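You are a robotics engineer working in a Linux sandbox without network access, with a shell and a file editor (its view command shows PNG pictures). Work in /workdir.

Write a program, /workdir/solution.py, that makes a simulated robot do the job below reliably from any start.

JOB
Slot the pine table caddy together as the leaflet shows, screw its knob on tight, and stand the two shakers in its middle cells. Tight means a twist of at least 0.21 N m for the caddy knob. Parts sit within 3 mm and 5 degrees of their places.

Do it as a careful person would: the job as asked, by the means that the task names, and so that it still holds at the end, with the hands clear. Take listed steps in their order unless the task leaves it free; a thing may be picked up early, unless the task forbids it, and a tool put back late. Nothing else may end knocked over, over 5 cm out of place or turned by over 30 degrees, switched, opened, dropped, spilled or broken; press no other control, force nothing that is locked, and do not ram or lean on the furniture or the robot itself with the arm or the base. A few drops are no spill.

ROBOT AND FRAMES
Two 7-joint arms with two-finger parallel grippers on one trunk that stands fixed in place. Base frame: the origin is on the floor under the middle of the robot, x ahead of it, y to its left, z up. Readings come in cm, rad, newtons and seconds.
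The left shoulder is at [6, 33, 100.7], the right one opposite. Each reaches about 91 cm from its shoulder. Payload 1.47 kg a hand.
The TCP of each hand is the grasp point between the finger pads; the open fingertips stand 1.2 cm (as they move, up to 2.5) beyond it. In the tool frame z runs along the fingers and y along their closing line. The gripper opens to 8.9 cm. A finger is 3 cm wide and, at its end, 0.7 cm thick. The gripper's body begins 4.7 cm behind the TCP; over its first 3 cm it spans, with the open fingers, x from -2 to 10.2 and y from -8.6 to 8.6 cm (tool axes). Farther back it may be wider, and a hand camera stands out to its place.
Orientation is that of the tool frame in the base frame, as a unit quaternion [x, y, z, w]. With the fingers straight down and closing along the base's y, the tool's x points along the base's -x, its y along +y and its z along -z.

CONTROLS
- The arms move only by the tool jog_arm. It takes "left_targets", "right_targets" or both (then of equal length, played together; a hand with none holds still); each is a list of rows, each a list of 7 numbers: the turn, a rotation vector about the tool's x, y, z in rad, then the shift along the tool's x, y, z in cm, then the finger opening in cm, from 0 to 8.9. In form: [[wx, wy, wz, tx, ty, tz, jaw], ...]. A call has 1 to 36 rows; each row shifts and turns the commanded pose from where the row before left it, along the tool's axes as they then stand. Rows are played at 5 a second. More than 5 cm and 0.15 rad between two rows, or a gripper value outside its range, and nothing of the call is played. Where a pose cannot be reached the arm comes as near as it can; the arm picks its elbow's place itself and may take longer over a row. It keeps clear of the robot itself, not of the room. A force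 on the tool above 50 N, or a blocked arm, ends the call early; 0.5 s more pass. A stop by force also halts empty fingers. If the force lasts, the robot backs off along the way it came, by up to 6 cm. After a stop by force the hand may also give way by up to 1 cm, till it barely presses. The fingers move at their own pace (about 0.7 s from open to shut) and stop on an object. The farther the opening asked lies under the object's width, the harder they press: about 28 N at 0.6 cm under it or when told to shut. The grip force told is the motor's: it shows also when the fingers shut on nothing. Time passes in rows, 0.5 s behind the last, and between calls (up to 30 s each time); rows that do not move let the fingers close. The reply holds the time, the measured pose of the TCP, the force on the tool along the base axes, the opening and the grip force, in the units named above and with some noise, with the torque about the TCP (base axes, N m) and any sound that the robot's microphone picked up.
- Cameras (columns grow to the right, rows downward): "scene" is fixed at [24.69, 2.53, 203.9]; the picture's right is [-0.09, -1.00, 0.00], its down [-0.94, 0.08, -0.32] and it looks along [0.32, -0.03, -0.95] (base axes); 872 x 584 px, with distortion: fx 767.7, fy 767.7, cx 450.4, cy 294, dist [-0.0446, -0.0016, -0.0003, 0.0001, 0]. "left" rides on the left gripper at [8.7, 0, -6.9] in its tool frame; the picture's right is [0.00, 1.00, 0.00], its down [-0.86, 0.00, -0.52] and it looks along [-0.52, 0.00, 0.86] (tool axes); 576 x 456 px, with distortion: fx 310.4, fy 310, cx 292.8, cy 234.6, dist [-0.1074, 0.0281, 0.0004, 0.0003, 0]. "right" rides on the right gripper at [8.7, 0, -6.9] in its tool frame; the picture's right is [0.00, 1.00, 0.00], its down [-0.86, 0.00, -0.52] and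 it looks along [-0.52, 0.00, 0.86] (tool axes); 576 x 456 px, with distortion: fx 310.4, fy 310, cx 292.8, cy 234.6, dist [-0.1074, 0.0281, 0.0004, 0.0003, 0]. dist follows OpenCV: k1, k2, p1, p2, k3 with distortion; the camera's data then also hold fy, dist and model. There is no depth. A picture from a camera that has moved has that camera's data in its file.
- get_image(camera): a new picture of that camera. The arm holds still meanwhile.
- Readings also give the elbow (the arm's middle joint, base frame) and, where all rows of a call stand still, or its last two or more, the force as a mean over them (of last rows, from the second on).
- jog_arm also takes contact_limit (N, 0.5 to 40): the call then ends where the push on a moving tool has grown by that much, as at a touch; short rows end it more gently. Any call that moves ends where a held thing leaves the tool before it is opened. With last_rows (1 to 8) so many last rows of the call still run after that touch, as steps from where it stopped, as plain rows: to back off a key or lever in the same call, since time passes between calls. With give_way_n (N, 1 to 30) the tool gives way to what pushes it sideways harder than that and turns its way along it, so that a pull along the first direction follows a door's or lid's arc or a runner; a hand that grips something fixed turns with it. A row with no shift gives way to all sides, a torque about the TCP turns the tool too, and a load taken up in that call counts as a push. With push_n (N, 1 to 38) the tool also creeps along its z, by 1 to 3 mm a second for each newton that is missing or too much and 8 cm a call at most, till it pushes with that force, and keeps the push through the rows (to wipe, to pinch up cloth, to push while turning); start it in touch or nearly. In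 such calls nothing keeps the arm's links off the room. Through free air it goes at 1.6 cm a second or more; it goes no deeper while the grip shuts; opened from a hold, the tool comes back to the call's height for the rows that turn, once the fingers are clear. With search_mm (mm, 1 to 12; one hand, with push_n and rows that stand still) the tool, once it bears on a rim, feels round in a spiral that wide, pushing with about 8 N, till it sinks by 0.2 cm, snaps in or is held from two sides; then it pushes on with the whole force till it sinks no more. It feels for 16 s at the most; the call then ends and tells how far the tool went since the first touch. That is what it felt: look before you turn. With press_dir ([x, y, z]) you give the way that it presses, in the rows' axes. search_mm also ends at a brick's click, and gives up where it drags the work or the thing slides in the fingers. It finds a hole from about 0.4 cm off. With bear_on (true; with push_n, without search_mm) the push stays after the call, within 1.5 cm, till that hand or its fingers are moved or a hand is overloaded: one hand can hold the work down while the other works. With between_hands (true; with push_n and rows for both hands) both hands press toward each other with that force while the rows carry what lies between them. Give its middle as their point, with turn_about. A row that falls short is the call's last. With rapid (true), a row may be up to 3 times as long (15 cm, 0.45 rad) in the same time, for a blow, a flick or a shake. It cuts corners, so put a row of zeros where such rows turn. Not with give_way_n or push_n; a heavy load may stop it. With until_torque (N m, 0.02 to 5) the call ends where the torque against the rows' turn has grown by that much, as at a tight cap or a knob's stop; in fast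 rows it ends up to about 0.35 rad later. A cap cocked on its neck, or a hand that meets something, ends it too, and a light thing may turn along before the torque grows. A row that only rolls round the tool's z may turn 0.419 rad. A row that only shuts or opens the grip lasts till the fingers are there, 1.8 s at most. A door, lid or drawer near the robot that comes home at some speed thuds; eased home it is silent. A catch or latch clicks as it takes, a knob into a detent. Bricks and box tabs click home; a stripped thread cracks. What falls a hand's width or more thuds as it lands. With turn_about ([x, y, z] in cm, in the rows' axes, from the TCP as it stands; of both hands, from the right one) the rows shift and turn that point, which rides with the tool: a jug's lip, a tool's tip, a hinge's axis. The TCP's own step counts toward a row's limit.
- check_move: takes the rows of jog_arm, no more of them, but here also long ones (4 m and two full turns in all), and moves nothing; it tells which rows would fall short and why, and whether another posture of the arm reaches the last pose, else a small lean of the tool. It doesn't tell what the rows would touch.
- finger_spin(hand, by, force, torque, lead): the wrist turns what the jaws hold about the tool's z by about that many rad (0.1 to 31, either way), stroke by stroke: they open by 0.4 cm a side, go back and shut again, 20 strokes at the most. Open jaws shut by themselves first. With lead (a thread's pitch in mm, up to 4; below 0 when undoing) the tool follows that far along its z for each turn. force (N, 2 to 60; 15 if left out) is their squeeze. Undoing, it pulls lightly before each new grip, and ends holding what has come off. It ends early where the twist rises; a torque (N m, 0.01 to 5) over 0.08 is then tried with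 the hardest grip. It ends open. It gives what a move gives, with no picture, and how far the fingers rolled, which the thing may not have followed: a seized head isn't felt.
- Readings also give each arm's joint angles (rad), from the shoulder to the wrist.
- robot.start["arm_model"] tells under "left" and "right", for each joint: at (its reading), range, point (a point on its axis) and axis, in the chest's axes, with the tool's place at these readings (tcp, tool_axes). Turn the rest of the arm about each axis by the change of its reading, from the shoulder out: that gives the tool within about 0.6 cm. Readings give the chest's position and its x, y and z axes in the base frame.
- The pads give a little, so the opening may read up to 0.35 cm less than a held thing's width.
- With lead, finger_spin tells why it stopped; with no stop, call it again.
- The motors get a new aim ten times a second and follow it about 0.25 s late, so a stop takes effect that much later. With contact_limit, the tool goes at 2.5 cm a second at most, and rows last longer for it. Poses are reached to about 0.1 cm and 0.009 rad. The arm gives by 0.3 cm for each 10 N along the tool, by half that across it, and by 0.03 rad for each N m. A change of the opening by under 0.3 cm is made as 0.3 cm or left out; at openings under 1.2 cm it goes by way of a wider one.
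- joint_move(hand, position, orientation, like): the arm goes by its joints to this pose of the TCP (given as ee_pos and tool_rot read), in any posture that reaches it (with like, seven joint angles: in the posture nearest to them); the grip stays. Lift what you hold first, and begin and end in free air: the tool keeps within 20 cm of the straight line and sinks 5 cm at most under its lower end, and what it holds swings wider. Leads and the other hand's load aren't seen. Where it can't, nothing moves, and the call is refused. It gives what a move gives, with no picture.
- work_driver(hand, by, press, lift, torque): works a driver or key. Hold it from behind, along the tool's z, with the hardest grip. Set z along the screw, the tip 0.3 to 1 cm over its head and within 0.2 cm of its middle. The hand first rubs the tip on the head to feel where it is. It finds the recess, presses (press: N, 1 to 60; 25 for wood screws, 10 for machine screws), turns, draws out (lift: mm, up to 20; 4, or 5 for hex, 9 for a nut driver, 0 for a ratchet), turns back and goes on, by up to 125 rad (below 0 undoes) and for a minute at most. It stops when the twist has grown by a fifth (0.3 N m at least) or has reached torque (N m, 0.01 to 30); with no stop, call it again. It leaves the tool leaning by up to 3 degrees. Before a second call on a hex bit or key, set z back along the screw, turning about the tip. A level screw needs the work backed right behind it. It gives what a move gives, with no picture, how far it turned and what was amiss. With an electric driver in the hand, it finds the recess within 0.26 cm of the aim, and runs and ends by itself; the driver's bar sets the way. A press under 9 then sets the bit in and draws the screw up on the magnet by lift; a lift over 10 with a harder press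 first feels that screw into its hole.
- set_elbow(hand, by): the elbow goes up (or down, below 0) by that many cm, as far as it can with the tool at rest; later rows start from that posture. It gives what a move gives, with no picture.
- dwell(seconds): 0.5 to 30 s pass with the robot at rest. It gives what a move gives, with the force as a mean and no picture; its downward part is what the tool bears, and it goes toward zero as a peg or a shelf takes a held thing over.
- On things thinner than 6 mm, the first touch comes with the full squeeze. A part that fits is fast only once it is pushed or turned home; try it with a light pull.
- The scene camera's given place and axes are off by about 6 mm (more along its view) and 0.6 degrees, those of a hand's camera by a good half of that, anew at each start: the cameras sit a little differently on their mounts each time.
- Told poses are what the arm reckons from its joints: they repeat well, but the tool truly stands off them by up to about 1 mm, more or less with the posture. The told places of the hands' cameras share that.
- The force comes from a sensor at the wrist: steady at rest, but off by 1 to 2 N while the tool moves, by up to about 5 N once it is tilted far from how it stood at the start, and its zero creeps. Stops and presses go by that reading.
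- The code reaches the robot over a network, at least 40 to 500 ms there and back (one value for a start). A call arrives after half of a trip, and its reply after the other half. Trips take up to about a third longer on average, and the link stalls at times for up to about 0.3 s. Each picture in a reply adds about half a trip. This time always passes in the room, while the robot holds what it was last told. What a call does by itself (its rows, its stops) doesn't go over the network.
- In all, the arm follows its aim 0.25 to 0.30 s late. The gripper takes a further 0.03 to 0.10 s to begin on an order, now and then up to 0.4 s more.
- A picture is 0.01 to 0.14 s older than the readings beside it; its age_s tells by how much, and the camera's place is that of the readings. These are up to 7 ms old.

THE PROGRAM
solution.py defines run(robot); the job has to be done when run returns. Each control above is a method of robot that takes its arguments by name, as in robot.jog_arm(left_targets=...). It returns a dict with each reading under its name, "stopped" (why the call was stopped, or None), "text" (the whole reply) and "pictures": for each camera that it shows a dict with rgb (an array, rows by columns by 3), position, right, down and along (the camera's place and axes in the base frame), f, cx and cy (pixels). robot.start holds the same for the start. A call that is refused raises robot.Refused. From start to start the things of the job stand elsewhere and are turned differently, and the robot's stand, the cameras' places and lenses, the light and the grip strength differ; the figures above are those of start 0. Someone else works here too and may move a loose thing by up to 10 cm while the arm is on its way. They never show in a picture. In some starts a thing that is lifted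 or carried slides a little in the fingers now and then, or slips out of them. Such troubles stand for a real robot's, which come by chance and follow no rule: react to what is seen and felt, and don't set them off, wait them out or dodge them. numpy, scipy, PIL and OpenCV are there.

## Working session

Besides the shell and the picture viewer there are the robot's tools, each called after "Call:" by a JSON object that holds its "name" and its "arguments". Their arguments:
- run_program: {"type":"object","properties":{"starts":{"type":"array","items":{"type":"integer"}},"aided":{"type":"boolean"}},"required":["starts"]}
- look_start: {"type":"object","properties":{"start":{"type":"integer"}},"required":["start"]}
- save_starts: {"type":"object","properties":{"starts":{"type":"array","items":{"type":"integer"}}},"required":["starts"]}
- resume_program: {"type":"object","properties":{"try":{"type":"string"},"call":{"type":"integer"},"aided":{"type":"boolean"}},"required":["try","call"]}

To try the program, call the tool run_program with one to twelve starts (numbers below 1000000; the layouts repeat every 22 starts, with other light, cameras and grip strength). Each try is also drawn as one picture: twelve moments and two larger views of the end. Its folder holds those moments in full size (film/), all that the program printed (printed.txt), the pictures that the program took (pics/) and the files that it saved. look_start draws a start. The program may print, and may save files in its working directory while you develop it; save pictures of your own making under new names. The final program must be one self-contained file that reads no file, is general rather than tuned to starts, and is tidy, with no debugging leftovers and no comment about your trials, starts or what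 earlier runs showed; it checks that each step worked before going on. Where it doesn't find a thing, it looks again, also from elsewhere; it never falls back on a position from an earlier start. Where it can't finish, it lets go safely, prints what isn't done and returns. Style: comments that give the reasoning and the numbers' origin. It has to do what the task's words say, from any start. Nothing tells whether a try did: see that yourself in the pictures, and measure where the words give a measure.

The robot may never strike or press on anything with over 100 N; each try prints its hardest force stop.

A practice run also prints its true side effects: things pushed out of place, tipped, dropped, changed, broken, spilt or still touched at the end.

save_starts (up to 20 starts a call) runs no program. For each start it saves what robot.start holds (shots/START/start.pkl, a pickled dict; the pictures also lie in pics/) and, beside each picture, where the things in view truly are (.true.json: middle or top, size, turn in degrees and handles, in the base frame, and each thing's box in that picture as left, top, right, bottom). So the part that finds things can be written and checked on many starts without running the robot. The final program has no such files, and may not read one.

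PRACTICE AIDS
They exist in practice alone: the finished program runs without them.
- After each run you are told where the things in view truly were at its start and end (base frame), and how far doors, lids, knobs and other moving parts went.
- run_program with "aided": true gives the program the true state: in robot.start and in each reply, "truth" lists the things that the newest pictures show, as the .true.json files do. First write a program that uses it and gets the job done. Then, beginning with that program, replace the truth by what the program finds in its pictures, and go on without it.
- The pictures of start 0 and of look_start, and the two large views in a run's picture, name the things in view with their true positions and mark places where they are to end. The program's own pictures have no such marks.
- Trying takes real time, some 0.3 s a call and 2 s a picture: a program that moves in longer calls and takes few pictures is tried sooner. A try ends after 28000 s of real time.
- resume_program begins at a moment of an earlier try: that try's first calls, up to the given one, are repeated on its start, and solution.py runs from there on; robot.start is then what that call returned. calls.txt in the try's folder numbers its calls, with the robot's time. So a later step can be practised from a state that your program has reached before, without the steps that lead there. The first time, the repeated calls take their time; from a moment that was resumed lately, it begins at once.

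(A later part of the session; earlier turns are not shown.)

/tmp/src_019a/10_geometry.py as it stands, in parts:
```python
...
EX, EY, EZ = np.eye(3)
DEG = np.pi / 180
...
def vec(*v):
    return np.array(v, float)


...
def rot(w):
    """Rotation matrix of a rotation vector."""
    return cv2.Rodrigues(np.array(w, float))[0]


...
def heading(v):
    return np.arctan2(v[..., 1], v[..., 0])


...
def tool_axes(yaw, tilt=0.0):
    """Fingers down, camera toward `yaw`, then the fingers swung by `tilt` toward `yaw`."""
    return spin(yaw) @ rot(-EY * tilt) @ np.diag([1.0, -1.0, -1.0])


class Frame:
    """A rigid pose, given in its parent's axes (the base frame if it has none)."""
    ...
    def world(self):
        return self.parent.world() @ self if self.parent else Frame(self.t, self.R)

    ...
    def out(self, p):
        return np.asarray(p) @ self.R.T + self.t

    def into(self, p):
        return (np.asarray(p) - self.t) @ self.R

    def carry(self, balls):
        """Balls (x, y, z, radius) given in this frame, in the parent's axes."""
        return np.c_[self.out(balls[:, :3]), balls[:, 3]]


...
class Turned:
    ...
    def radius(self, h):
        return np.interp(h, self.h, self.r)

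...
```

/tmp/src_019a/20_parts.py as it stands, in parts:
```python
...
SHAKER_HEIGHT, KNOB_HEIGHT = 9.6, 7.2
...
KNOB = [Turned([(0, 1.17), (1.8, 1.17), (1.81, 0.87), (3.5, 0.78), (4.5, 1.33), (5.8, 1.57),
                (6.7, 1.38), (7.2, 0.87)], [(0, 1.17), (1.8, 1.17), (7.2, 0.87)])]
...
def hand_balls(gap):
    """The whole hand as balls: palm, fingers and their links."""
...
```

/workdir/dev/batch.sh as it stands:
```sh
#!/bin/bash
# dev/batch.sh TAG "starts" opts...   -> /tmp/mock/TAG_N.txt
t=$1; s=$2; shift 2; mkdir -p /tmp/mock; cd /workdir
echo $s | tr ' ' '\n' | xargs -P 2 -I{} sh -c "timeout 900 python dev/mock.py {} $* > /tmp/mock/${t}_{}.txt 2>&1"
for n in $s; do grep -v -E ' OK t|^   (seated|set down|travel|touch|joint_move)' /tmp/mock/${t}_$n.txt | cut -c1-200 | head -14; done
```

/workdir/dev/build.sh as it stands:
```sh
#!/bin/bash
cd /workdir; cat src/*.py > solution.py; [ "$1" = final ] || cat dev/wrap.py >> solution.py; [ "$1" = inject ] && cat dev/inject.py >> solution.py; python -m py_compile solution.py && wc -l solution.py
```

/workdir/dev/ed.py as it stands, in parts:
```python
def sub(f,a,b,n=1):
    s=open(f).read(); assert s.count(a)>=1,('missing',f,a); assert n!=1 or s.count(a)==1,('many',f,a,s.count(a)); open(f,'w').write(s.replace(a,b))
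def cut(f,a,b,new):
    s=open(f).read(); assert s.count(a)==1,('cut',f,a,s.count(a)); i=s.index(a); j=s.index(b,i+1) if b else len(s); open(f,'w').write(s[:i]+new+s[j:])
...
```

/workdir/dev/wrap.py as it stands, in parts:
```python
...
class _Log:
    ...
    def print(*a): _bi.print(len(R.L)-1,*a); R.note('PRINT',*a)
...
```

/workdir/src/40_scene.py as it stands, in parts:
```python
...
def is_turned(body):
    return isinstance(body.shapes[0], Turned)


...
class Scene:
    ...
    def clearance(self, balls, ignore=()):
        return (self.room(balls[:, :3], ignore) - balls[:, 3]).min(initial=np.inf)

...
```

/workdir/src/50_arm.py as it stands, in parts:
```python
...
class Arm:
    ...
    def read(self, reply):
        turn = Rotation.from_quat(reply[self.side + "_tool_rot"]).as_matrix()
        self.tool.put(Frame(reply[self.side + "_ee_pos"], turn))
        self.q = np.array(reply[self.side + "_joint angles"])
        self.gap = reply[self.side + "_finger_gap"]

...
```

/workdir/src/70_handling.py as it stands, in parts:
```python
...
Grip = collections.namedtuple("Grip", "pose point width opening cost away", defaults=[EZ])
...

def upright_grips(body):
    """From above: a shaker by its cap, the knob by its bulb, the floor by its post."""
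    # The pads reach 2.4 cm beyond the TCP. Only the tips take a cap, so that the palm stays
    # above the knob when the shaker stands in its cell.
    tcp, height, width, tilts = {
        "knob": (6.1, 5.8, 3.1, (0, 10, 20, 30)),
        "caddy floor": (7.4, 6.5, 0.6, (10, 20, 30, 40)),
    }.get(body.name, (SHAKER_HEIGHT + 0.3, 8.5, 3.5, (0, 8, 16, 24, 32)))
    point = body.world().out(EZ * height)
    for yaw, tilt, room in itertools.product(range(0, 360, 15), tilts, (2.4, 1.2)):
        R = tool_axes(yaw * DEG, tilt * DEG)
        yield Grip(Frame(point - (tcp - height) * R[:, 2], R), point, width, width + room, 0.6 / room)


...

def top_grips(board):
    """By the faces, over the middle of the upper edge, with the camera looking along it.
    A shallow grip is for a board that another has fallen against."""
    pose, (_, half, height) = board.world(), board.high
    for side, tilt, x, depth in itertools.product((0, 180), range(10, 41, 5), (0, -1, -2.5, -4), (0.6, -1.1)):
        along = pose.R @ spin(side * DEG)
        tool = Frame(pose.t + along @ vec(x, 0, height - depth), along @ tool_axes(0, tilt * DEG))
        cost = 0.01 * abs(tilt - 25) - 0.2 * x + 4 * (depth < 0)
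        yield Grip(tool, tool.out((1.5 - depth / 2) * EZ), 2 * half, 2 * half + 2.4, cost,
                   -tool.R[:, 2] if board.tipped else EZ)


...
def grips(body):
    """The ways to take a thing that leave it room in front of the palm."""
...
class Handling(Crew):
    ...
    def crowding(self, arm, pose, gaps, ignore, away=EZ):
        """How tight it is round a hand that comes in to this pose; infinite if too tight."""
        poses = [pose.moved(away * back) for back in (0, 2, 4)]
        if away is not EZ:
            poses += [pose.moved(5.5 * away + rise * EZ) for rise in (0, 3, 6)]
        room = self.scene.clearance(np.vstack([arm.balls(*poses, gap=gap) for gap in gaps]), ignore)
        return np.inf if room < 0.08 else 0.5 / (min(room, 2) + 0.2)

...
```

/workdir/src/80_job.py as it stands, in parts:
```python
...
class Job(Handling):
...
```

```bash
cd /workdir && (timeout 500 python3 dev/drops.py 18 cases=3:0 loud=1 > /tmp/d1.txt 2>&1 &) ; timeout 500 python3 dev/drops.py 12 cases=9:0 loud=1 > /tmp/d2.txt 2>&1; sleep 20; tail -30 /tmp/d1.txt | cut -c1-200; tail -20 /tmp/d2.txt | cut -c1-200
```

```text
   SLIP side rail
   fell to mat [-4.62 17.77  2.18] axes up [-0.1   0.97 -0.22]
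slot in side rail 2: the side rail slipped out of the fingers
ns)
           ~~~~~~~~~^^^^^^^^^^^^^^^^^^^^^^^^^^^^^^^^^
  File "/workdir/src/50_arm.py", line 205, in play
    stopped = self.call("jog_arm", **{self.side + "_targets": rows[first:first + 36]}, **options)
  File "/workdir/src/50_arm.py", line 186, in call
    reply = getattr(self.robot, control)(**arguments)
  File "mock", line 145, in jog_arm
AttributeError: 'Arm' object has no attribute 'way'

18 s3 r0 FAIL ho1 t77 cpu30 
   SLIP knob
   fell to mat [-10.16  -7.16   5.  ] axes up [ 0. -0.  1.]
put the knob on the post: the knob slipped out of the fingers
put the knob on the post: there is no way to put the knob aside
put the knob on the post: there is no way to put the knob aside
put the knob on the post: there is no way to put the knob aside
put the knob on the post: there is no way to put the knob aside
put the knob on the post: there is no way to put the knob aside
put the knob on the post: there is no way to put the knob aside
12 s9 r0 FAIL ho0 t46 cpu43 
```

```bash
cd /workdir && cat dev/mock.py | cut -c1-260
```

```text
"""offline mock: python dev/mock.py START [slip=N] [move=name] [slide=N] [pics=1] [upto=k] [v=1]"""
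import sys,glob,json,pickle,time,os
os.environ['OMP_NUM_THREADS']=os.environ['OPENBLAS_NUM_THREADS']='1'
for f in sorted(glob.glob('/workdir/src/[1-9]*.py')): exec(compile(open(f).read(),f,'exec'))
cv2.setNumThreads(1); np.set_printoptions(precision=2,suppress=True,linewidth=170)
OPT=dict(a.split('=') for a in sys.argv[2:] if '=' in a)
COL={'caddy floor':(205,133,66),'side rail':(200,140,75),'cross board':(215,183,128),'middle rail':(140,76,40),'cutting board':(150,186,158),'long rack':(200,200,200),'short rack':(200,200,200),'hand':(35,35,38)}
def convex(shape,name):
    if isinstance(shape,Prism): return [(n,o,shape.low,shape.high,COL[name]) for n,o in shape.solids]
    out=[]; c=np.array(circle(1,n=20))
    for h0,h1,r0,r1 in zip(shape.h,shape.h[1:],shape.r,shape.r[1:]):
        if h1-h0<.05: continue
        k=(r1-r0)/(h1-h0); n=np.c_[c,np.full(20,-k)]; o=np.full(20,r0-k*h0); s=norm(n,axis=1); r=max(r0,r1,.4*(name=='middle rail'))
        if name=='middle rail': n,o,s,h1=np.c_[c,np.zeros(20)],np.full(20,.4),np.ones(20),h1+.005
        col={'knob':(200,150,35) if h1<2 else (130,70,42),'salt shaker':(235,235,235) if h1<8.1 else (150,150,152),'pepper shaker':(45,45,42) if h1<8.1 else (150,150,152),'middle rail':(40,25,15)}.get(name,(170,170,170))
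        out.append((np.vstack([n/s[:,None],EZ,-EZ]),np.r_[o/s,h1,-h0],vec(-r,-r,h0),vec(r,r,h1),col))
    return out
def inside(b,p):
    p=b.world().into(p); return np.any([((p@n.T-o)<0).all(1) for s in b.shapes for n,o,*_ in convex(s,b.name)],0)
exec(open('/workdir/dev/phys.py').read())
class Refused(Exception): pass
class Mock:
    Refused=Refused
    def __init__(s,n):
        s.start=pickle.load(open(f'/workdir/shots/{n%22}/start.pkl','rb')); s.rng=rng=np.random.default_rng(n); T={}
        for f in glob.glob(f'/workdir/shots/{n%22}/pics/*.true.json')+glob.glob(f'/workdir/shots/{n%22+22}/pics/*scene.true.json'):
            for t in json.load(open(f))['things']: T.setdefault(t['name'],t)
        W=s.W=Scene(); W.shakers[0].name,W.shakers[1].name='salt shaker','pepper shaker'; m=T['middle rail']; R=spin(wrap(m['yaw']*DEG,np.pi)); W.mat.put(Frame(np.r_[m['centre'][:2],74.7]-R@vec(0,32,0),R))
        W.long_rack.put(W.mat@Frame((0,26,0))); W.short_rack.put(W.mat@Frame((5.5,-25.2,0)))
        t=T['caddy floor']; W.floor.put(Frame((*t['centre'][:2],74.7),spin(t['yaw']*DEG)))
        W.known=[W.mat,W.floor,W.long_rack,W.short_rack,*W.boards]
        for b,nm in ((W.knob,'caddy knob'),(W.shakers[0],'salt shaker'),(W.shakers[1],'pepper shaker')):
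            t=T[nm]; c=np.array(t['centre'])
            if t['tilt']<5: b.put(Frame(c-EZ*4.8))
            else:
                y=t['yaw']*DEG
                if t['tilt']>95 and (W.support(c+spin(y)@EX*3)>W.support(c-spin(y)@EX*3)): y+=np.pi
                elif t['tilt']<95 and (n//22+n)%2: y+=np.pi
                b.put(Frame(c*[1,1,0],spin(y))@lying(b,74.7)); W.lay(b)
            W.known.append(b)
        s.A={h:Arm(s,h) for h in ('left','right')}; s.t=0; s.calls=0; s.lifts=0; s.turned=0; s.warned={}; s.npic=0; s.slip=None
        for a in s.A.values():
            a.cmd=a.tool.world(); a.fix=a.links(a.q)[0].inverse()@a.tool; a.err=Frame(rng.normal(0,.3,3),rot(rng.normal(0,.005,3))); a.bias=rng.normal(0,.03,3); a.B=rng.normal(0,.04,(3,7)); a.true=Frame(a.tool.t,a.tool.R); a.body=None
        p=s.start['pictures']['left']; s.K={k:p[k] for k in ('f','fy','cx','cy','dist')}
        u,v=np.meshgrid(np.arange(576.),np.arange(456.)); K=np.array([[p['f'],0,p['cx']],[0,p['fy'],p['cy']],[0,0,1]])
        xy=cv2.undistortPoints(np.stack([u,v],-1).reshape(-1,1,2),K,np.array(p['dist'])).reshape(456,576,2); s.rays=np.dstack([xy,u*0+1]).astype('f4')
        s.cam=Frame((8.67,0,-6.99),np.array([EY,(-.856,0,-.5169),(-.5169,0,.856)]).T); s.cache={}
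    def warn(s,k,m):
        if s.calls>s.warned.get(k,-9)+1: print('   !! call',s.calls,k,m)
        s.warned[k]=s.calls
    def reply(s,stopped=None):
        s.calls+=1; s.t+=.8; d={'stopped':stopped,'time':s.t,'text':''}
        for h,a in s.A.items(): d.update({h+'_ee_pos':a.tool.t.tolist(),h+'_tool_rot':Rotation.from_matrix(a.tool.R).as_quat().tolist(),h+'_joint angles':a.q.tolist(),h+'_finger_gap':a.gap,h+'_wrist_force':[0,0,0],h+'_torque':[0,0,0]})
        return d
    def ik(s,a,pose,it=6):
        q=a.q.copy()
        for i in range(it):
            now,ax,pt=a.links(q); J=np.c_[np.cross(ax,now.t-pt),ax].T; now=now@a.fix; e=np.r_[pose.t-now.t,30*rotvec(pose.R@now.R.T)]; J[3:]*=30
            if norm(e)<.01: break
            P=J.T@np.linalg.inv(J@J.T+.5*np.eye(6)); d=P@e
            q=np.clip(q+d*min(1,.3/max(abs(d).max(),1e-9)),*a.limits); q[3]=max(q[3],.45)
        s.setq(a,q)
    def setq(s,a,q): a.q=q; a.tool.put(a.links(q)[0]@a.fix); a.true.put(a.tool.moved(a.bias+a.B@np.sin(q)))
    def seats(s,b):
        F=FLOOR_THICK; P={'side rail':[((0,y,F-1),0) for y in (-6.8,6.8)],'cross board':[((x,0,F),np.pi/2) for x in CROSS_AT],'middle rail':[((0,0,F),0)],'knob':[((0,0,9.2-min(s.turned,37.7)/62.8),0)],'caddy floor':[]}.get(b.name,[((0,y,F),0) for y in (-3.55,3
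        for t,y in P:
            seat=s.W.floor.world()@Frame(t,spin(y)); w=b.world(); e=(w.t-seat.t); L=0 if is_turned(b) else b.high[0]
            if w.R[:,0]@seat.R[:,0]<0: seat=seat@Frame(R=spin(np.pi))
            lat=max(abs(seat.into(w.out((x,0,0)))-(x,0,0))[:2].max() for x in (-L,L))
            if lat<(.8 if 'shaker' in b.name else .17) and lean(b)<6*DEG: return seat,lat,e[2]
    def contact(s,a):
        W=s.W; fam=W.family(a.body) if a.body else []
        hb=a.true.carry(hand_balls(round(a.gap,1)))
        for b in W.besides(fam+[getattr(a,'fixed',None)]):
            d=(b.distance(hb[:,:3])-hb[:,3]).min()
            if d<-.1: return f'{a.side} hand in {b.name} {d:.2f}'
        if (hb[:,2]-hb[:,3]).min()<73.5: return 'hand in table'
        if a.body:
            st=s.seats(a.body)
            if st: return 'seated' if st[2]<0 else None
            lb=a.body.world().carry(a.body.balls)
            if is_turned(a.body) and stands(a.body): lb=a.body.world().carry(np.vstack([a.body.balls[2:],np.c_[circle(1,n=8),np.zeros((8,2))]]))
            for b in W.besides(fam):
                d=(b.distance(lb[:,:3])-lb[:,3]).min()
                if d<(-.25 if 'rack' in b.name else -.03): return f'{a.body.name} in {b.name} {d:.2f}'
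            if (lb[:,2]-lb[:,3]).min()<73.47: return 'load in table'
    def fall(s,b,slip=False):
        W=s.W; st=s.seats(b); w=b.world()
        if st and st[2]<(1.5 if not slip else .5):
            if not(b is W.knob and s.turned): print('   seated',b.name,'lateral %.2f high %.2f lean %.1f'%(st[1],st[2],lean(b)/DEG))
            b.put(Frame(np.r_[w.t[:2],st[0].t[2]]) if 'shaker' in b.name else st[0],W.floor); return
        if slip and b is not W.floor:
            drop(W,b,s.vel+s.rng.normal(0,3,3),s.rng.normal(0,1,3)); m=W.mat.into(b.middle()); print('   fell to mat',m,'axes up',b.R[2]); b.fell=True
            if m[0]<-20 or m[0]>17: print('   !! off the table')
            return
        if is_turned(b) and not stands(b):
            b.put(Frame(np.r_[b.middle()[:2],0],spin(heading(w.R[:,2])))@lying(b,74.7)); W.lay(b); return
        if not is_turned(b) and b is not W.floor: print('   let fall',b.name); drop(W,b,np.zeros(3),s.rng.normal(0,.3,3)); return
        z=W.support(w.t) if b is not W.floor else 74.7; print('   set down',b.name,w.t,'drop %.2f lean %.1f'%(w.t[2]-z,lean(b)/DEG)); b.put(Frame(np.r_[w.t[:2],z],swing(w.R[:,2],EZ)@w.R))
    def fingers(s,a,jaw):
        if a.body or getattr(a,'fixed',None):
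            if jaw>a.gap:
                s.slip=None
                b,a.body,a.fixed,a.gap=a.body,None,None,jaw; o=s.A['left' if a.side=='right' else 'right']
                if b and getattr(o,'fixed',None) is b: o.body,o.fixed=b,None; b.put(b.world(),o.true)
                elif b: s.fall(b)
            return
        if jaw<a.gap:
            ys=np.arange(-a.gap/2,a.gap/2,.02); tip=fingertip(max(jaw,2) if jaw else 2)
            for b in s.W.known[1:]:
                if norm(b.middle()-a.true.t)>16: continue
                P=np.array([(x,y,tip-z) for x in (-1.3,0,1.3) for z in (.1,.6,1.2,2) for y in ys]) if not 'rack' in b.name else np.zeros((1,3))+99
                for dx in ((0,) if b is not s.W.floor else (0,.3,-.3,.6,-.6)):
                    y=P[inside(b,a.true.out(P+(dx,0,0))),1]
                    if len(y): break
                if len(y) and np.ptp(y)>jaw:
                    if np.ptp(y)>6.5 and jaw==0:
                        tip=fingertip(np.ptp(y)); 
                    a.gap=np.ptp(y); mid=(y.max()+y.min())/2
                    if abs(mid)>.25: print('   grasp off centre',b.name,round(mid,2))
                    if b.parent is s.W.floor and (not is_turned(b) or b is s.W.knob) or any(o.body is b for o in s.A.values()): a.fixed=b; return
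                    b.put(b.world(),a.true); b.t[1]-=mid; a.body=b; s.lifts+=1; a.z0=a.true.t[2]; a.way=0
                    if str(s.lifts) in OPT.get('slip','').split(','): s.slip=float(OPT.get('after',12))
                    if OPT.get('slip','') and any(k in b.name for k in OPT['slip'].split(',')+['']*(OPT['slip']=='all')) and not hasattr(b,'fell'): s.slip=s.rng.uniform(4,45)
                    if str(s.lifts) in OPT.get('slide','').split(','): a.slide=True
                    return
        a.gap=jaw
    def jog_arm(s,left_targets=None,right_targets=None,contact_limit=None,until_torque=None,push_n=None):
        a=s.A['left' if left_targets else 'right']; o=s.A['right' if left_targets else 'left']; rows=left_targets or right_targets; stop=None
        if not 1<=len(rows)<=36: raise Refused('rows')
        for r in rows:
            roll=abs(r[0])+abs(r[1])<1e-9
            if norm(r[:3])>(.419 if roll else .15) or norm(r[3:6])>5 or not 0<=r[6]<=8.9: raise Refused(f'row {np.array(r)}')
        if push_n and a.gap==0:
            t0=a.cmd.t.copy(); b=min(s.W.boards,key=lambda b:b.distance(a.true.out([2.4*EZ]))[0])
            for r in rows: a.cmd=a.cmd@Frame(r[3:6],rot(r[:3])); s.ik(a,a.cmd)
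            b.put(b.world().moved((a.cmd.t-t0)*[1,1,0]+.05*EZ)); drop(s.W,b,np.zeros(3),np.zeros(3)); print('   DRAGGED',b.name,(a.cmd.t-t0)[:2].round(0),b.R[2]); return s.reply()
        for r in rows:
            r=np.array(r); s.fingers(a,r[6]); s.t+=.2; n=int(norm(r[3:6])/(.05 if contact_limit else 1.5))+1; c0=a.cmd; c1=c0@Frame(r[3:6],rot(r[:3]))
            if getattr(a,'fixed',None) is s.W.knob and r[2]:
                s.turned+=r[2]; s.W.knob.t[2]=9.2-min(s.turned,37.7)/62.8; s.torque=max(0,s.turned-37.7)*.24
                if until_torque and s.torque>until_torque: s.turned+=r[2]*.5; stop='the torque grew by the amount asked'
            for k in range(1,n+1 if np.any(r[:6]) else 0):
                a.cmd=c0.toward(c1,k/n); s.ik(a,a.cmd); c=s.contact(a)
                if a.body: a.way+=norm(r[3:6])/n
                if a.body and getattr(a,'slide',0) and a.way>10:
                    a.slide=False; a.body.put(a.true@Frame((.3,0,.3),rot(EY*7*DEG))@a.true.inverse()@a.body.world(),a.true); print('   SLIDE',a.body.name)
                if a.body and s.slip and a.way>s.slip:
                    s.vel=(c1.t-c0.t)/.2; b,a.body,a.gap,s.slip=a.body,None,0,None; print('   SLIP',b.name); s.fall(b,True); stop='the held thing left the tool'; break
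                if c and contact_limit: stop='the force on the tool changed by as much as was asked'; OPT.get('v') and print('   touch',c); break
                if c and not(c=='seated' or a.body and a.way<1): s.warn('HIT',c)
                d=between(a.balls(),o.balls())
                if d<.5: s.warn('ARMS',d)
                for b in s.W.known:
                    if b.name==OPT.get('move','').replace('_',' ') and norm(b.middle()-a.true.t)<15:
                        OPT['move']=''; t=b.t.copy()
                        for _ in range(99):
                            b.t=t+spin(s.rng.uniform(0,7))@EX*s.rng.uniform(4,10)
                            if s.W.clearance(b.carry(b.balls),s.W.family(b)+[s.W.mat])>.5 and s.W.support(b.middle())==s.W.support(b.middle()-b.t+t): break
                        print('   MOVED',b.name,b.t-t)
            if stop: a.cmd=a.tool.world(); break
        if not a.at(a.cmd): s.warn('SHORT',(a.side,a.tool.apart(a.cmd),a.q)); a.cmd=a.tool.world(); stop='fell short'
        return s.reply(stop)
    def joint_move(s,hand,position,orientation,like=None):
        a=s.A[hand]; a.cmd=Frame(position,Rotation.from_quat(orientation).as_matrix())
        if like is None: raise Refused('no like')
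        q0=a.q.copy(); p0=a.tool.t.copy()
        for u in np.linspace(0,1,15):
            s.setq(a,q0+u*(like-q0)); c=s.contact(a); c and s.warn('HIT jm',c); d=between(*[x.balls() for x in s.A.values()]); d<.5 and s.warn('ARMS jm',d)
            v=a.tool.t-p0; w=unit(a.cmd.t-p0); dev=norm(v-w*np.clip(v@w,0,norm(a.cmd.t-p0)))
            if dev>20 or a.tool.t[2]<min(p0[2],a.cmd.t[2])-5: s.warn('JM path',(dev,a.tool.t))
        s.jm=getattr(s,'jm',0)+1
        s.setq(a,np.array(like)); s.ik(a,a.cmd,20); s.t+=3; OPT.get('v') and print('   joint_move',hand); return s.reply()
    def dwell(s,seconds): s.t+=seconds; return s.reply()
    def get_image(s,camera):
        a=s.A[camera]; C=a.true@s.cam@a.err; told=a.tool@s.cam
        pic=dict(s.K,position=told.t,right=told.R[:,0],down=told.R[:,1],along=told.R[:,2],rgb=np.zeros((456,576,3))); V=View.__new__(View); V.focal=vec(s.K['f'],s.K['fy']); V.centre=vec(s.K['cx'],s.K['cy']); V.dist=s.K['dist']; V.camera=lambda:C
        img=np.zeros((456,576,3),'f4')+(170,131,82); Z=np.full((456,576),1e9,'f4'); light=unit(vec(-.35,.5,1))
        for b in s.W.known+[Body('hand',hand_shapes(round(x.gap,1)),x.true.t,x.true.R) for x in s.A.values()]:
            w=b.world(); eye=w.into(C.t); M=(w.R.T@C.R).astype('f4')
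            for sh in b.shapes:
                if id(sh) not in s.cache: s.cache[id(sh),b.name]=s.cache.get((id(sh),b.name)) or convex(sh,b.name)
                for n,o,lo,hi,col in s.cache[id(sh),b.name]:
                    P=w.out(np.array(list(itertools.product(*[np.linspace(x,y,4) for x,y in zip(lo,hi)])))); P=P[C.into(P)[:,2]>.3]
                    if not len(P): continue
                    uv=V.project(P); (u0,v0),(u1,v1)=np.clip(uv.min(0)-4,0,(576,456)).astype(int),np.clip(uv.max(0)+5,0,(576,456)).astype(int)
                    if u1<=u0 or v1<=v0: continue
                    ray=s.rays[v0:v1,u0:u1]; room=o-n@eye; enter=np.zeros(ray.shape[:2],'f4'); leave=enter+1e8; k=np.zeros(enter.shape,'u1')
                    for j,(nn,rm) in enumerate(zip((n@M).astype('f4'),room.astype('f4'))):
                        rate=ray@nn+1e-9; t=rm/rate; up=(rate<0)&(t>enter); enter[up]=t[up]; k[up]=j; np.minimum(leave,t,out=leave,where=rate>0)
                    hit=(enter<leave)&(enter>0)&(enter<Z[v0:v1,u0:u1]); c=(.6+.4*(n@w.R.T@light))[k[hit]][:,None]*col
                    if b is s.W.floor and sh is b.shapes[0]:
                        p=np.abs(eye+(ray[hit]@M.T)*enter[hit][:,None]); c[(abs(p[:,0]-6.8)<1.525)&(abs(p[:,1]-6.8)<.475)]=(45,28,15)
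                    Z[v0:v1,u0:u1][hit]=enter[hit]; img[v0:v1,u0:u1][hit]=c
        pic['rgb']=np.clip(cv2.GaussianBlur(img,(0,0),.7)+s.rng.standard_normal(img.shape,'f4')*2,0,255).astype('u1'); s.npic+=1
        if OPT.get('pics'): os.makedirs('/tmp/mp',exist_ok=True); cv2.imwrite('/tmp/mp/%03d_%s.png'%(s.calls,camera),pic['rgb'][...,::-1])
        s.reply(); s.t-=.4; return {'pictures':{camera:pic}}
def main():
    if OPT.get('sol'):
        G={}; exec(compile(open('/workdir/solution.py').read(),'solution.py','exec'),G); os.chdir('/tmp'); return G['run'](Mock(int(sys.argv[1])))
    n=int(sys.argv[1]); M=Mock(n); t0=time.time(); job=Job(M)
    if OPT.get('v'):
        tr=job.travel
        def travel(arm,goal,jaw=None): print('   travel',M.calls,arm.side,goal.t,'twist %.0f tilt %.0f'%(arm.twist(goal)/DEG,angle_between(goal.R[:,2],-EZ)/DEG),arm.held and arm.held.name); tr(arm,goal,jaw)
        job.travel=travel
    for k,(name,step) in enumerate(job.steps()[:int(OPT.get('upto',99))]):
        ok=job.attempt(name,step); print(n,name,'OK' if ok else 'FAILED','t %.0f calls %d pics %d cpu %.0f'%(M.t,M.calls,M.npic,time.time()-t0),job.site.world().t if k==1 and ok else '',flush=True)
        if not ok: break
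    job.finish(); print(n,'END torque %.2f'%getattr(M,'torque',0),'t %.0f jm %d'%(M.t,M.jm),'in caddy',len(M.W.family(M.W.floor))-1,[M.W.floor.into(b.world().t) for b in M.W.shakers])
if __name__=='__main__': main()
```

```bash
cd /workdir && cat dev/ed.py && python3 - <<'E'
exec(open('dev/ed.py').read())
sub('dev/mock.py',"o.body,o.fixed=b,None; b.put","o.body,o.fixed,o.way=b,None,9; b.put")
E
cat > /tmp/hk.py <<'E'
_pl=Job.plan
def plan(s,body,goals):
    r=_pl(s,body,goals)
    if not r:
        sc=s.scene; print('belief in floor',sc.floor.into(body.world().t),body.world().R[:,2],'true',M.W.floor.into(M.W.knob.world().t),M.W.knob.R[:,2])
        ch=grips(body); rooms=[sc.clearance(g.pose.carry(hand_balls(round(g.width,1))),[body]) for g in ch]
        print(len(ch),'max room',max(rooms), sum(r>0 for r in rooms), 'crowd',sum(s.crowding(s.arms[1],g.pose,(g.width,g.opening),[body],g.away)<np.inf for g in ch))
        os._exit(0)
    return r
Job.plan=plan
E
timeout 550 python3 dev/drops.py 12 cases=9:0,9:1,9:2 loud=1 hook=/tmp/hk.py 2>&1 | cut -c1-200
```

```text
def sub(f,a,b,n=1):
    s=open(f).read(); assert s.count(a)>=1,('missing',f,a); assert n!=1 or s.count(a)==1,('many',f,a,s.count(a)); open(f,'w').write(s.replace(a,b))
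def cut(f,a,b,new):
    s=open(f).read(); assert s.count(a)==1,('cut',f,a,s.count(a)); i=s.index(a); j=s.index(b,i+1) if b else len(s); open(f,'w').write(s[:i]+new+s[j:])
G,P,V,S,A,C,H,J=['/workdir/src/'+x for x in ('10_geometry.py','20_parts.py','30_vision.py','40_scene.py','50_arm.py','60_crew.py','70_handling.py','80_job.py')]; M='/workdir/dev/mock.py'
```

```bash
cd /workdir && sed -i 's/os._exit(0)/sys.stdout.flush(); os._exit(0)/' /tmp/hk.py && (timeout 550 python3 dev/drops.py 18 cases=2:0,3:0,3:1 > /tmp/d1.txt 2>&1 &) ; time timeout 550 python3 dev/drops.py 12 cases=9:0,9:1,9:2 loud=1 hook=/tmp/hk.py 2>&1 | cut -c1-200; cat /tmp/d1.txt
```

```text
   SLIP knob
   fell to mat [-10.16  -7.16   5.  ] axes up [ 0. -0.  1.]
put the knob on the post: the knob slipped out of the fingers
belief in floor [-6.74  2.78  1.35] [0. 0. 1.] true [ 6.74 -2.74  1.4 ] [-0.  0.  1.]
192 max room 0.3691475293914438 16 crowd 0
   SLIP knob
   fell to mat [ -1.74 -20.25   1.39] axes up [-0.96 -0.29  0.07]
put the knob on the post: the knob slipped out of the fingers
belief in floor [-23.42  -5.32   1.23] [0.09 0.99 0.05] true [23.4   5.38  1.15] [0.08 0.99 0.07]
2160 max room 0.08824276587071955 52 crowd 0
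   SLIP knob
   fell to mat [-9.58 -0.49  5.04] axes up [-0.02 -0.03  1.  ]
put the knob on the post: the knob slipped out of the fingers
belief in floor [-0.04  2.17  1.29] [0. 0. 1.] true [ 0.09 -2.02  1.44] [-0.04  0.01  1.  ]
192 max room -0.08632242610298291 0 crowd 0
18 s2 r0 ok ho1 t94 cpu37 [3.09 5.08 1.48] [-0.06 -0.99 -0.15]
18 s3 r0 ok ho1 t98 cpu40 [-4.62 17.77  2.18] [-0.1   0.97 -0.22]
18 s3 r1 ok ho1 t99 cpu33 [-7.91  8.91  1.8 ] [ 0. -1.  0.]
real	3m15.004s
user	2m51.225s
sys	0m3.091s
```

```bash
cd /workdir && python3 - <<'E'
exec(open('dev/ed.py').read())
cut(H,'def upright_grips(body):','def top_grips(board):','''# How the fingers come in round a turned thing: (room beyond its width, shift along their closing
# line, cost). Off centre, one finger slips in between it and what it has rolled against.
APPROACHES = ((2.3, 0, 0.25), (1.2, 0, 0.5), (1.4, 0.8, 3.5), (1.4, -0.8, 3.5))


def upright_grips(body):
    """From above: a shaker by its cap, the knob by its bulb, the floor by its post."""
    # The pads reach 2.4 cm beyond the TCP. Only the tips take a cap, so that the palm stays
    # above the knob when the shaker stands in its cell.
    tcp, height, width, tilts = {
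        "knob": (6.1, 5.8, 3.1, (0, 10, 20, 30)),
        "caddy floor": (7.4, 6.5, 0.6, (10, 20, 30, 40)),
    }.get(body.name, (SHAKER_HEIGHT + 0.3, 8.5, 3.5, (0, 8, 16, 24, 32)))
    point = body.world().out(EZ * height)
    # A knob that has fallen into a cell leaves room only for the tips, or for a part of the pads.
    offsets = itertools.product((0, -0.7, 0.7), (0, 1.3)) if body.shapes is KNOB else [(0, 0)]
    for yaw, tilt, (room, aside, cost), (shift, back) in itertools.product(
            range(0, 360, 15), tilts, APPROACHES if is_turned(body) else APPROACHES[:2], offsets):
        R = tool_axes(yaw * DEG, tilt * DEG)
        yield Grip(Frame(point - R @ vec(shift, aside, tcp - height + back), R), point,
                   width, width + room, cost + 2 * (abs(shift) + back))


def lying_grips(body):
    """Across a lying knob or shaker, near its top; the tips reach just past its axis. Where it
    has fallen against something, also farther along. Places are (height, cost)."""
    places = ([(5.8, 0), (2.9, 4), (0.9, 5)] if body.shapes is KNOB else
              [(6.0, 0), (8.3, 3), (3.5, 3), (1.5, 4)])
    pose = body.world()
    # Banking lifts one finger over the cutting board's rim; a steep thing allows any bank.
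    banks = (-14, 14) + (-60, -40, 40, 60, 90) * int(abs(pose.R[2, 2]) > 0.6)
    slants = [(0, 0), (-12, 0), (12, 0), *((0, bank) for bank in banks)]
    for (height, extra), side, (skew, bank), tilt in itertools.product(
            places, (0, 180), slants, (-30, -20, -10, 0, 15, 30)):
        yaw = heading(pose.R[:, 2]) + (side + skew) * DEG
        R = rot(pose.R[:, 2] * bank * DEG) @ tool_axes(yaw, tilt * DEG)
        point = pose.out(EZ * height)
        width = 2 * body.shapes[0].radius(height + vec(-1.3, 0, 1.3)).max()     # under a pad
        for back, shift, (room, aside, cost) in itertools.product((1.3, 1.8), (0, -0.7, 0.7), APPROACHES):
            cost += extra + 0.06 * min(abs(skew + bank), 14) + 0.7 * abs(shift) + 1.5 * (back - 1.3)
            yield Grip(Frame(point - R @ vec(shift, aside, back), R), point, width, width + room, cost)


''')
E
(timeout 550 python3 dev/drops.py 7 cases=9:1,11:0 > /tmp/d1.txt 2>&1 &) ; time timeout 550 python3 dev/drops.py 12 cases=9:0,9:1,9:2 2>&1 | cut -c1-300; cat /tmp/d1.txt
```

```text
12 s9 r0 FAIL ho0 t46 cpu95 [-11.27  -7.3    4.69] [-0.74  0.05  0.68] | there is no way to put the knob aside
12 s9 r1 ok ho0 t148 cpu68 [ -1.81 -20.42   1.38] [-0.97 -0.22  0.07] | the knob couldn't be taken | grasp off centre knob -0.73
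12 s9 r2 FAIL ho0 t65 cpu77 [-9.59 -0.42  5.03] [-0.02 -0.03  1.  ] | there is no way to put the knob aside
7 s9 r1 FAIL ho0 t74 cpu104 [-3.64 -5.15  4.71] [-0.73 -0.06  0.69] | there is no way to put the knob aside
real	5m10.539s
user	4m41.001s
sys	0m4.057s
```

```bash
cd /workdir && sleep 45; cat /tmp/d1.txt | cut -c1-200; dev/build.sh && rm -rf /tmp/src_019 && cp -r src /tmp/src_019 && (nohup sh -c 'dev/batch.sh c "0 2 3 4 5 6 8 9 10 11 13 14 15 16 17 19 20 21" > /tmp/b_clean.txt 2>&1; dev/batch.sh mf "1 4 8 13" move=caddy_floor upto=4 > /tmp/b_mf.txt 2>&1; dev/batch.sh mk "2 5" move=knob > /tmp/b_mk.txt 2>&1; dev/batch.sh ms "3 9" move=salt_shaker > /tmp/b_ms.txt 2>&1' > /dev/null 2>&1 &)
```

```text
7 s9 r1 FAIL ho0 t74 cpu104 [-3.64 -5.15  4.71] [-0.73 -0.06  0.69] | there is no way to put the knob aside
2830 solution.py
```

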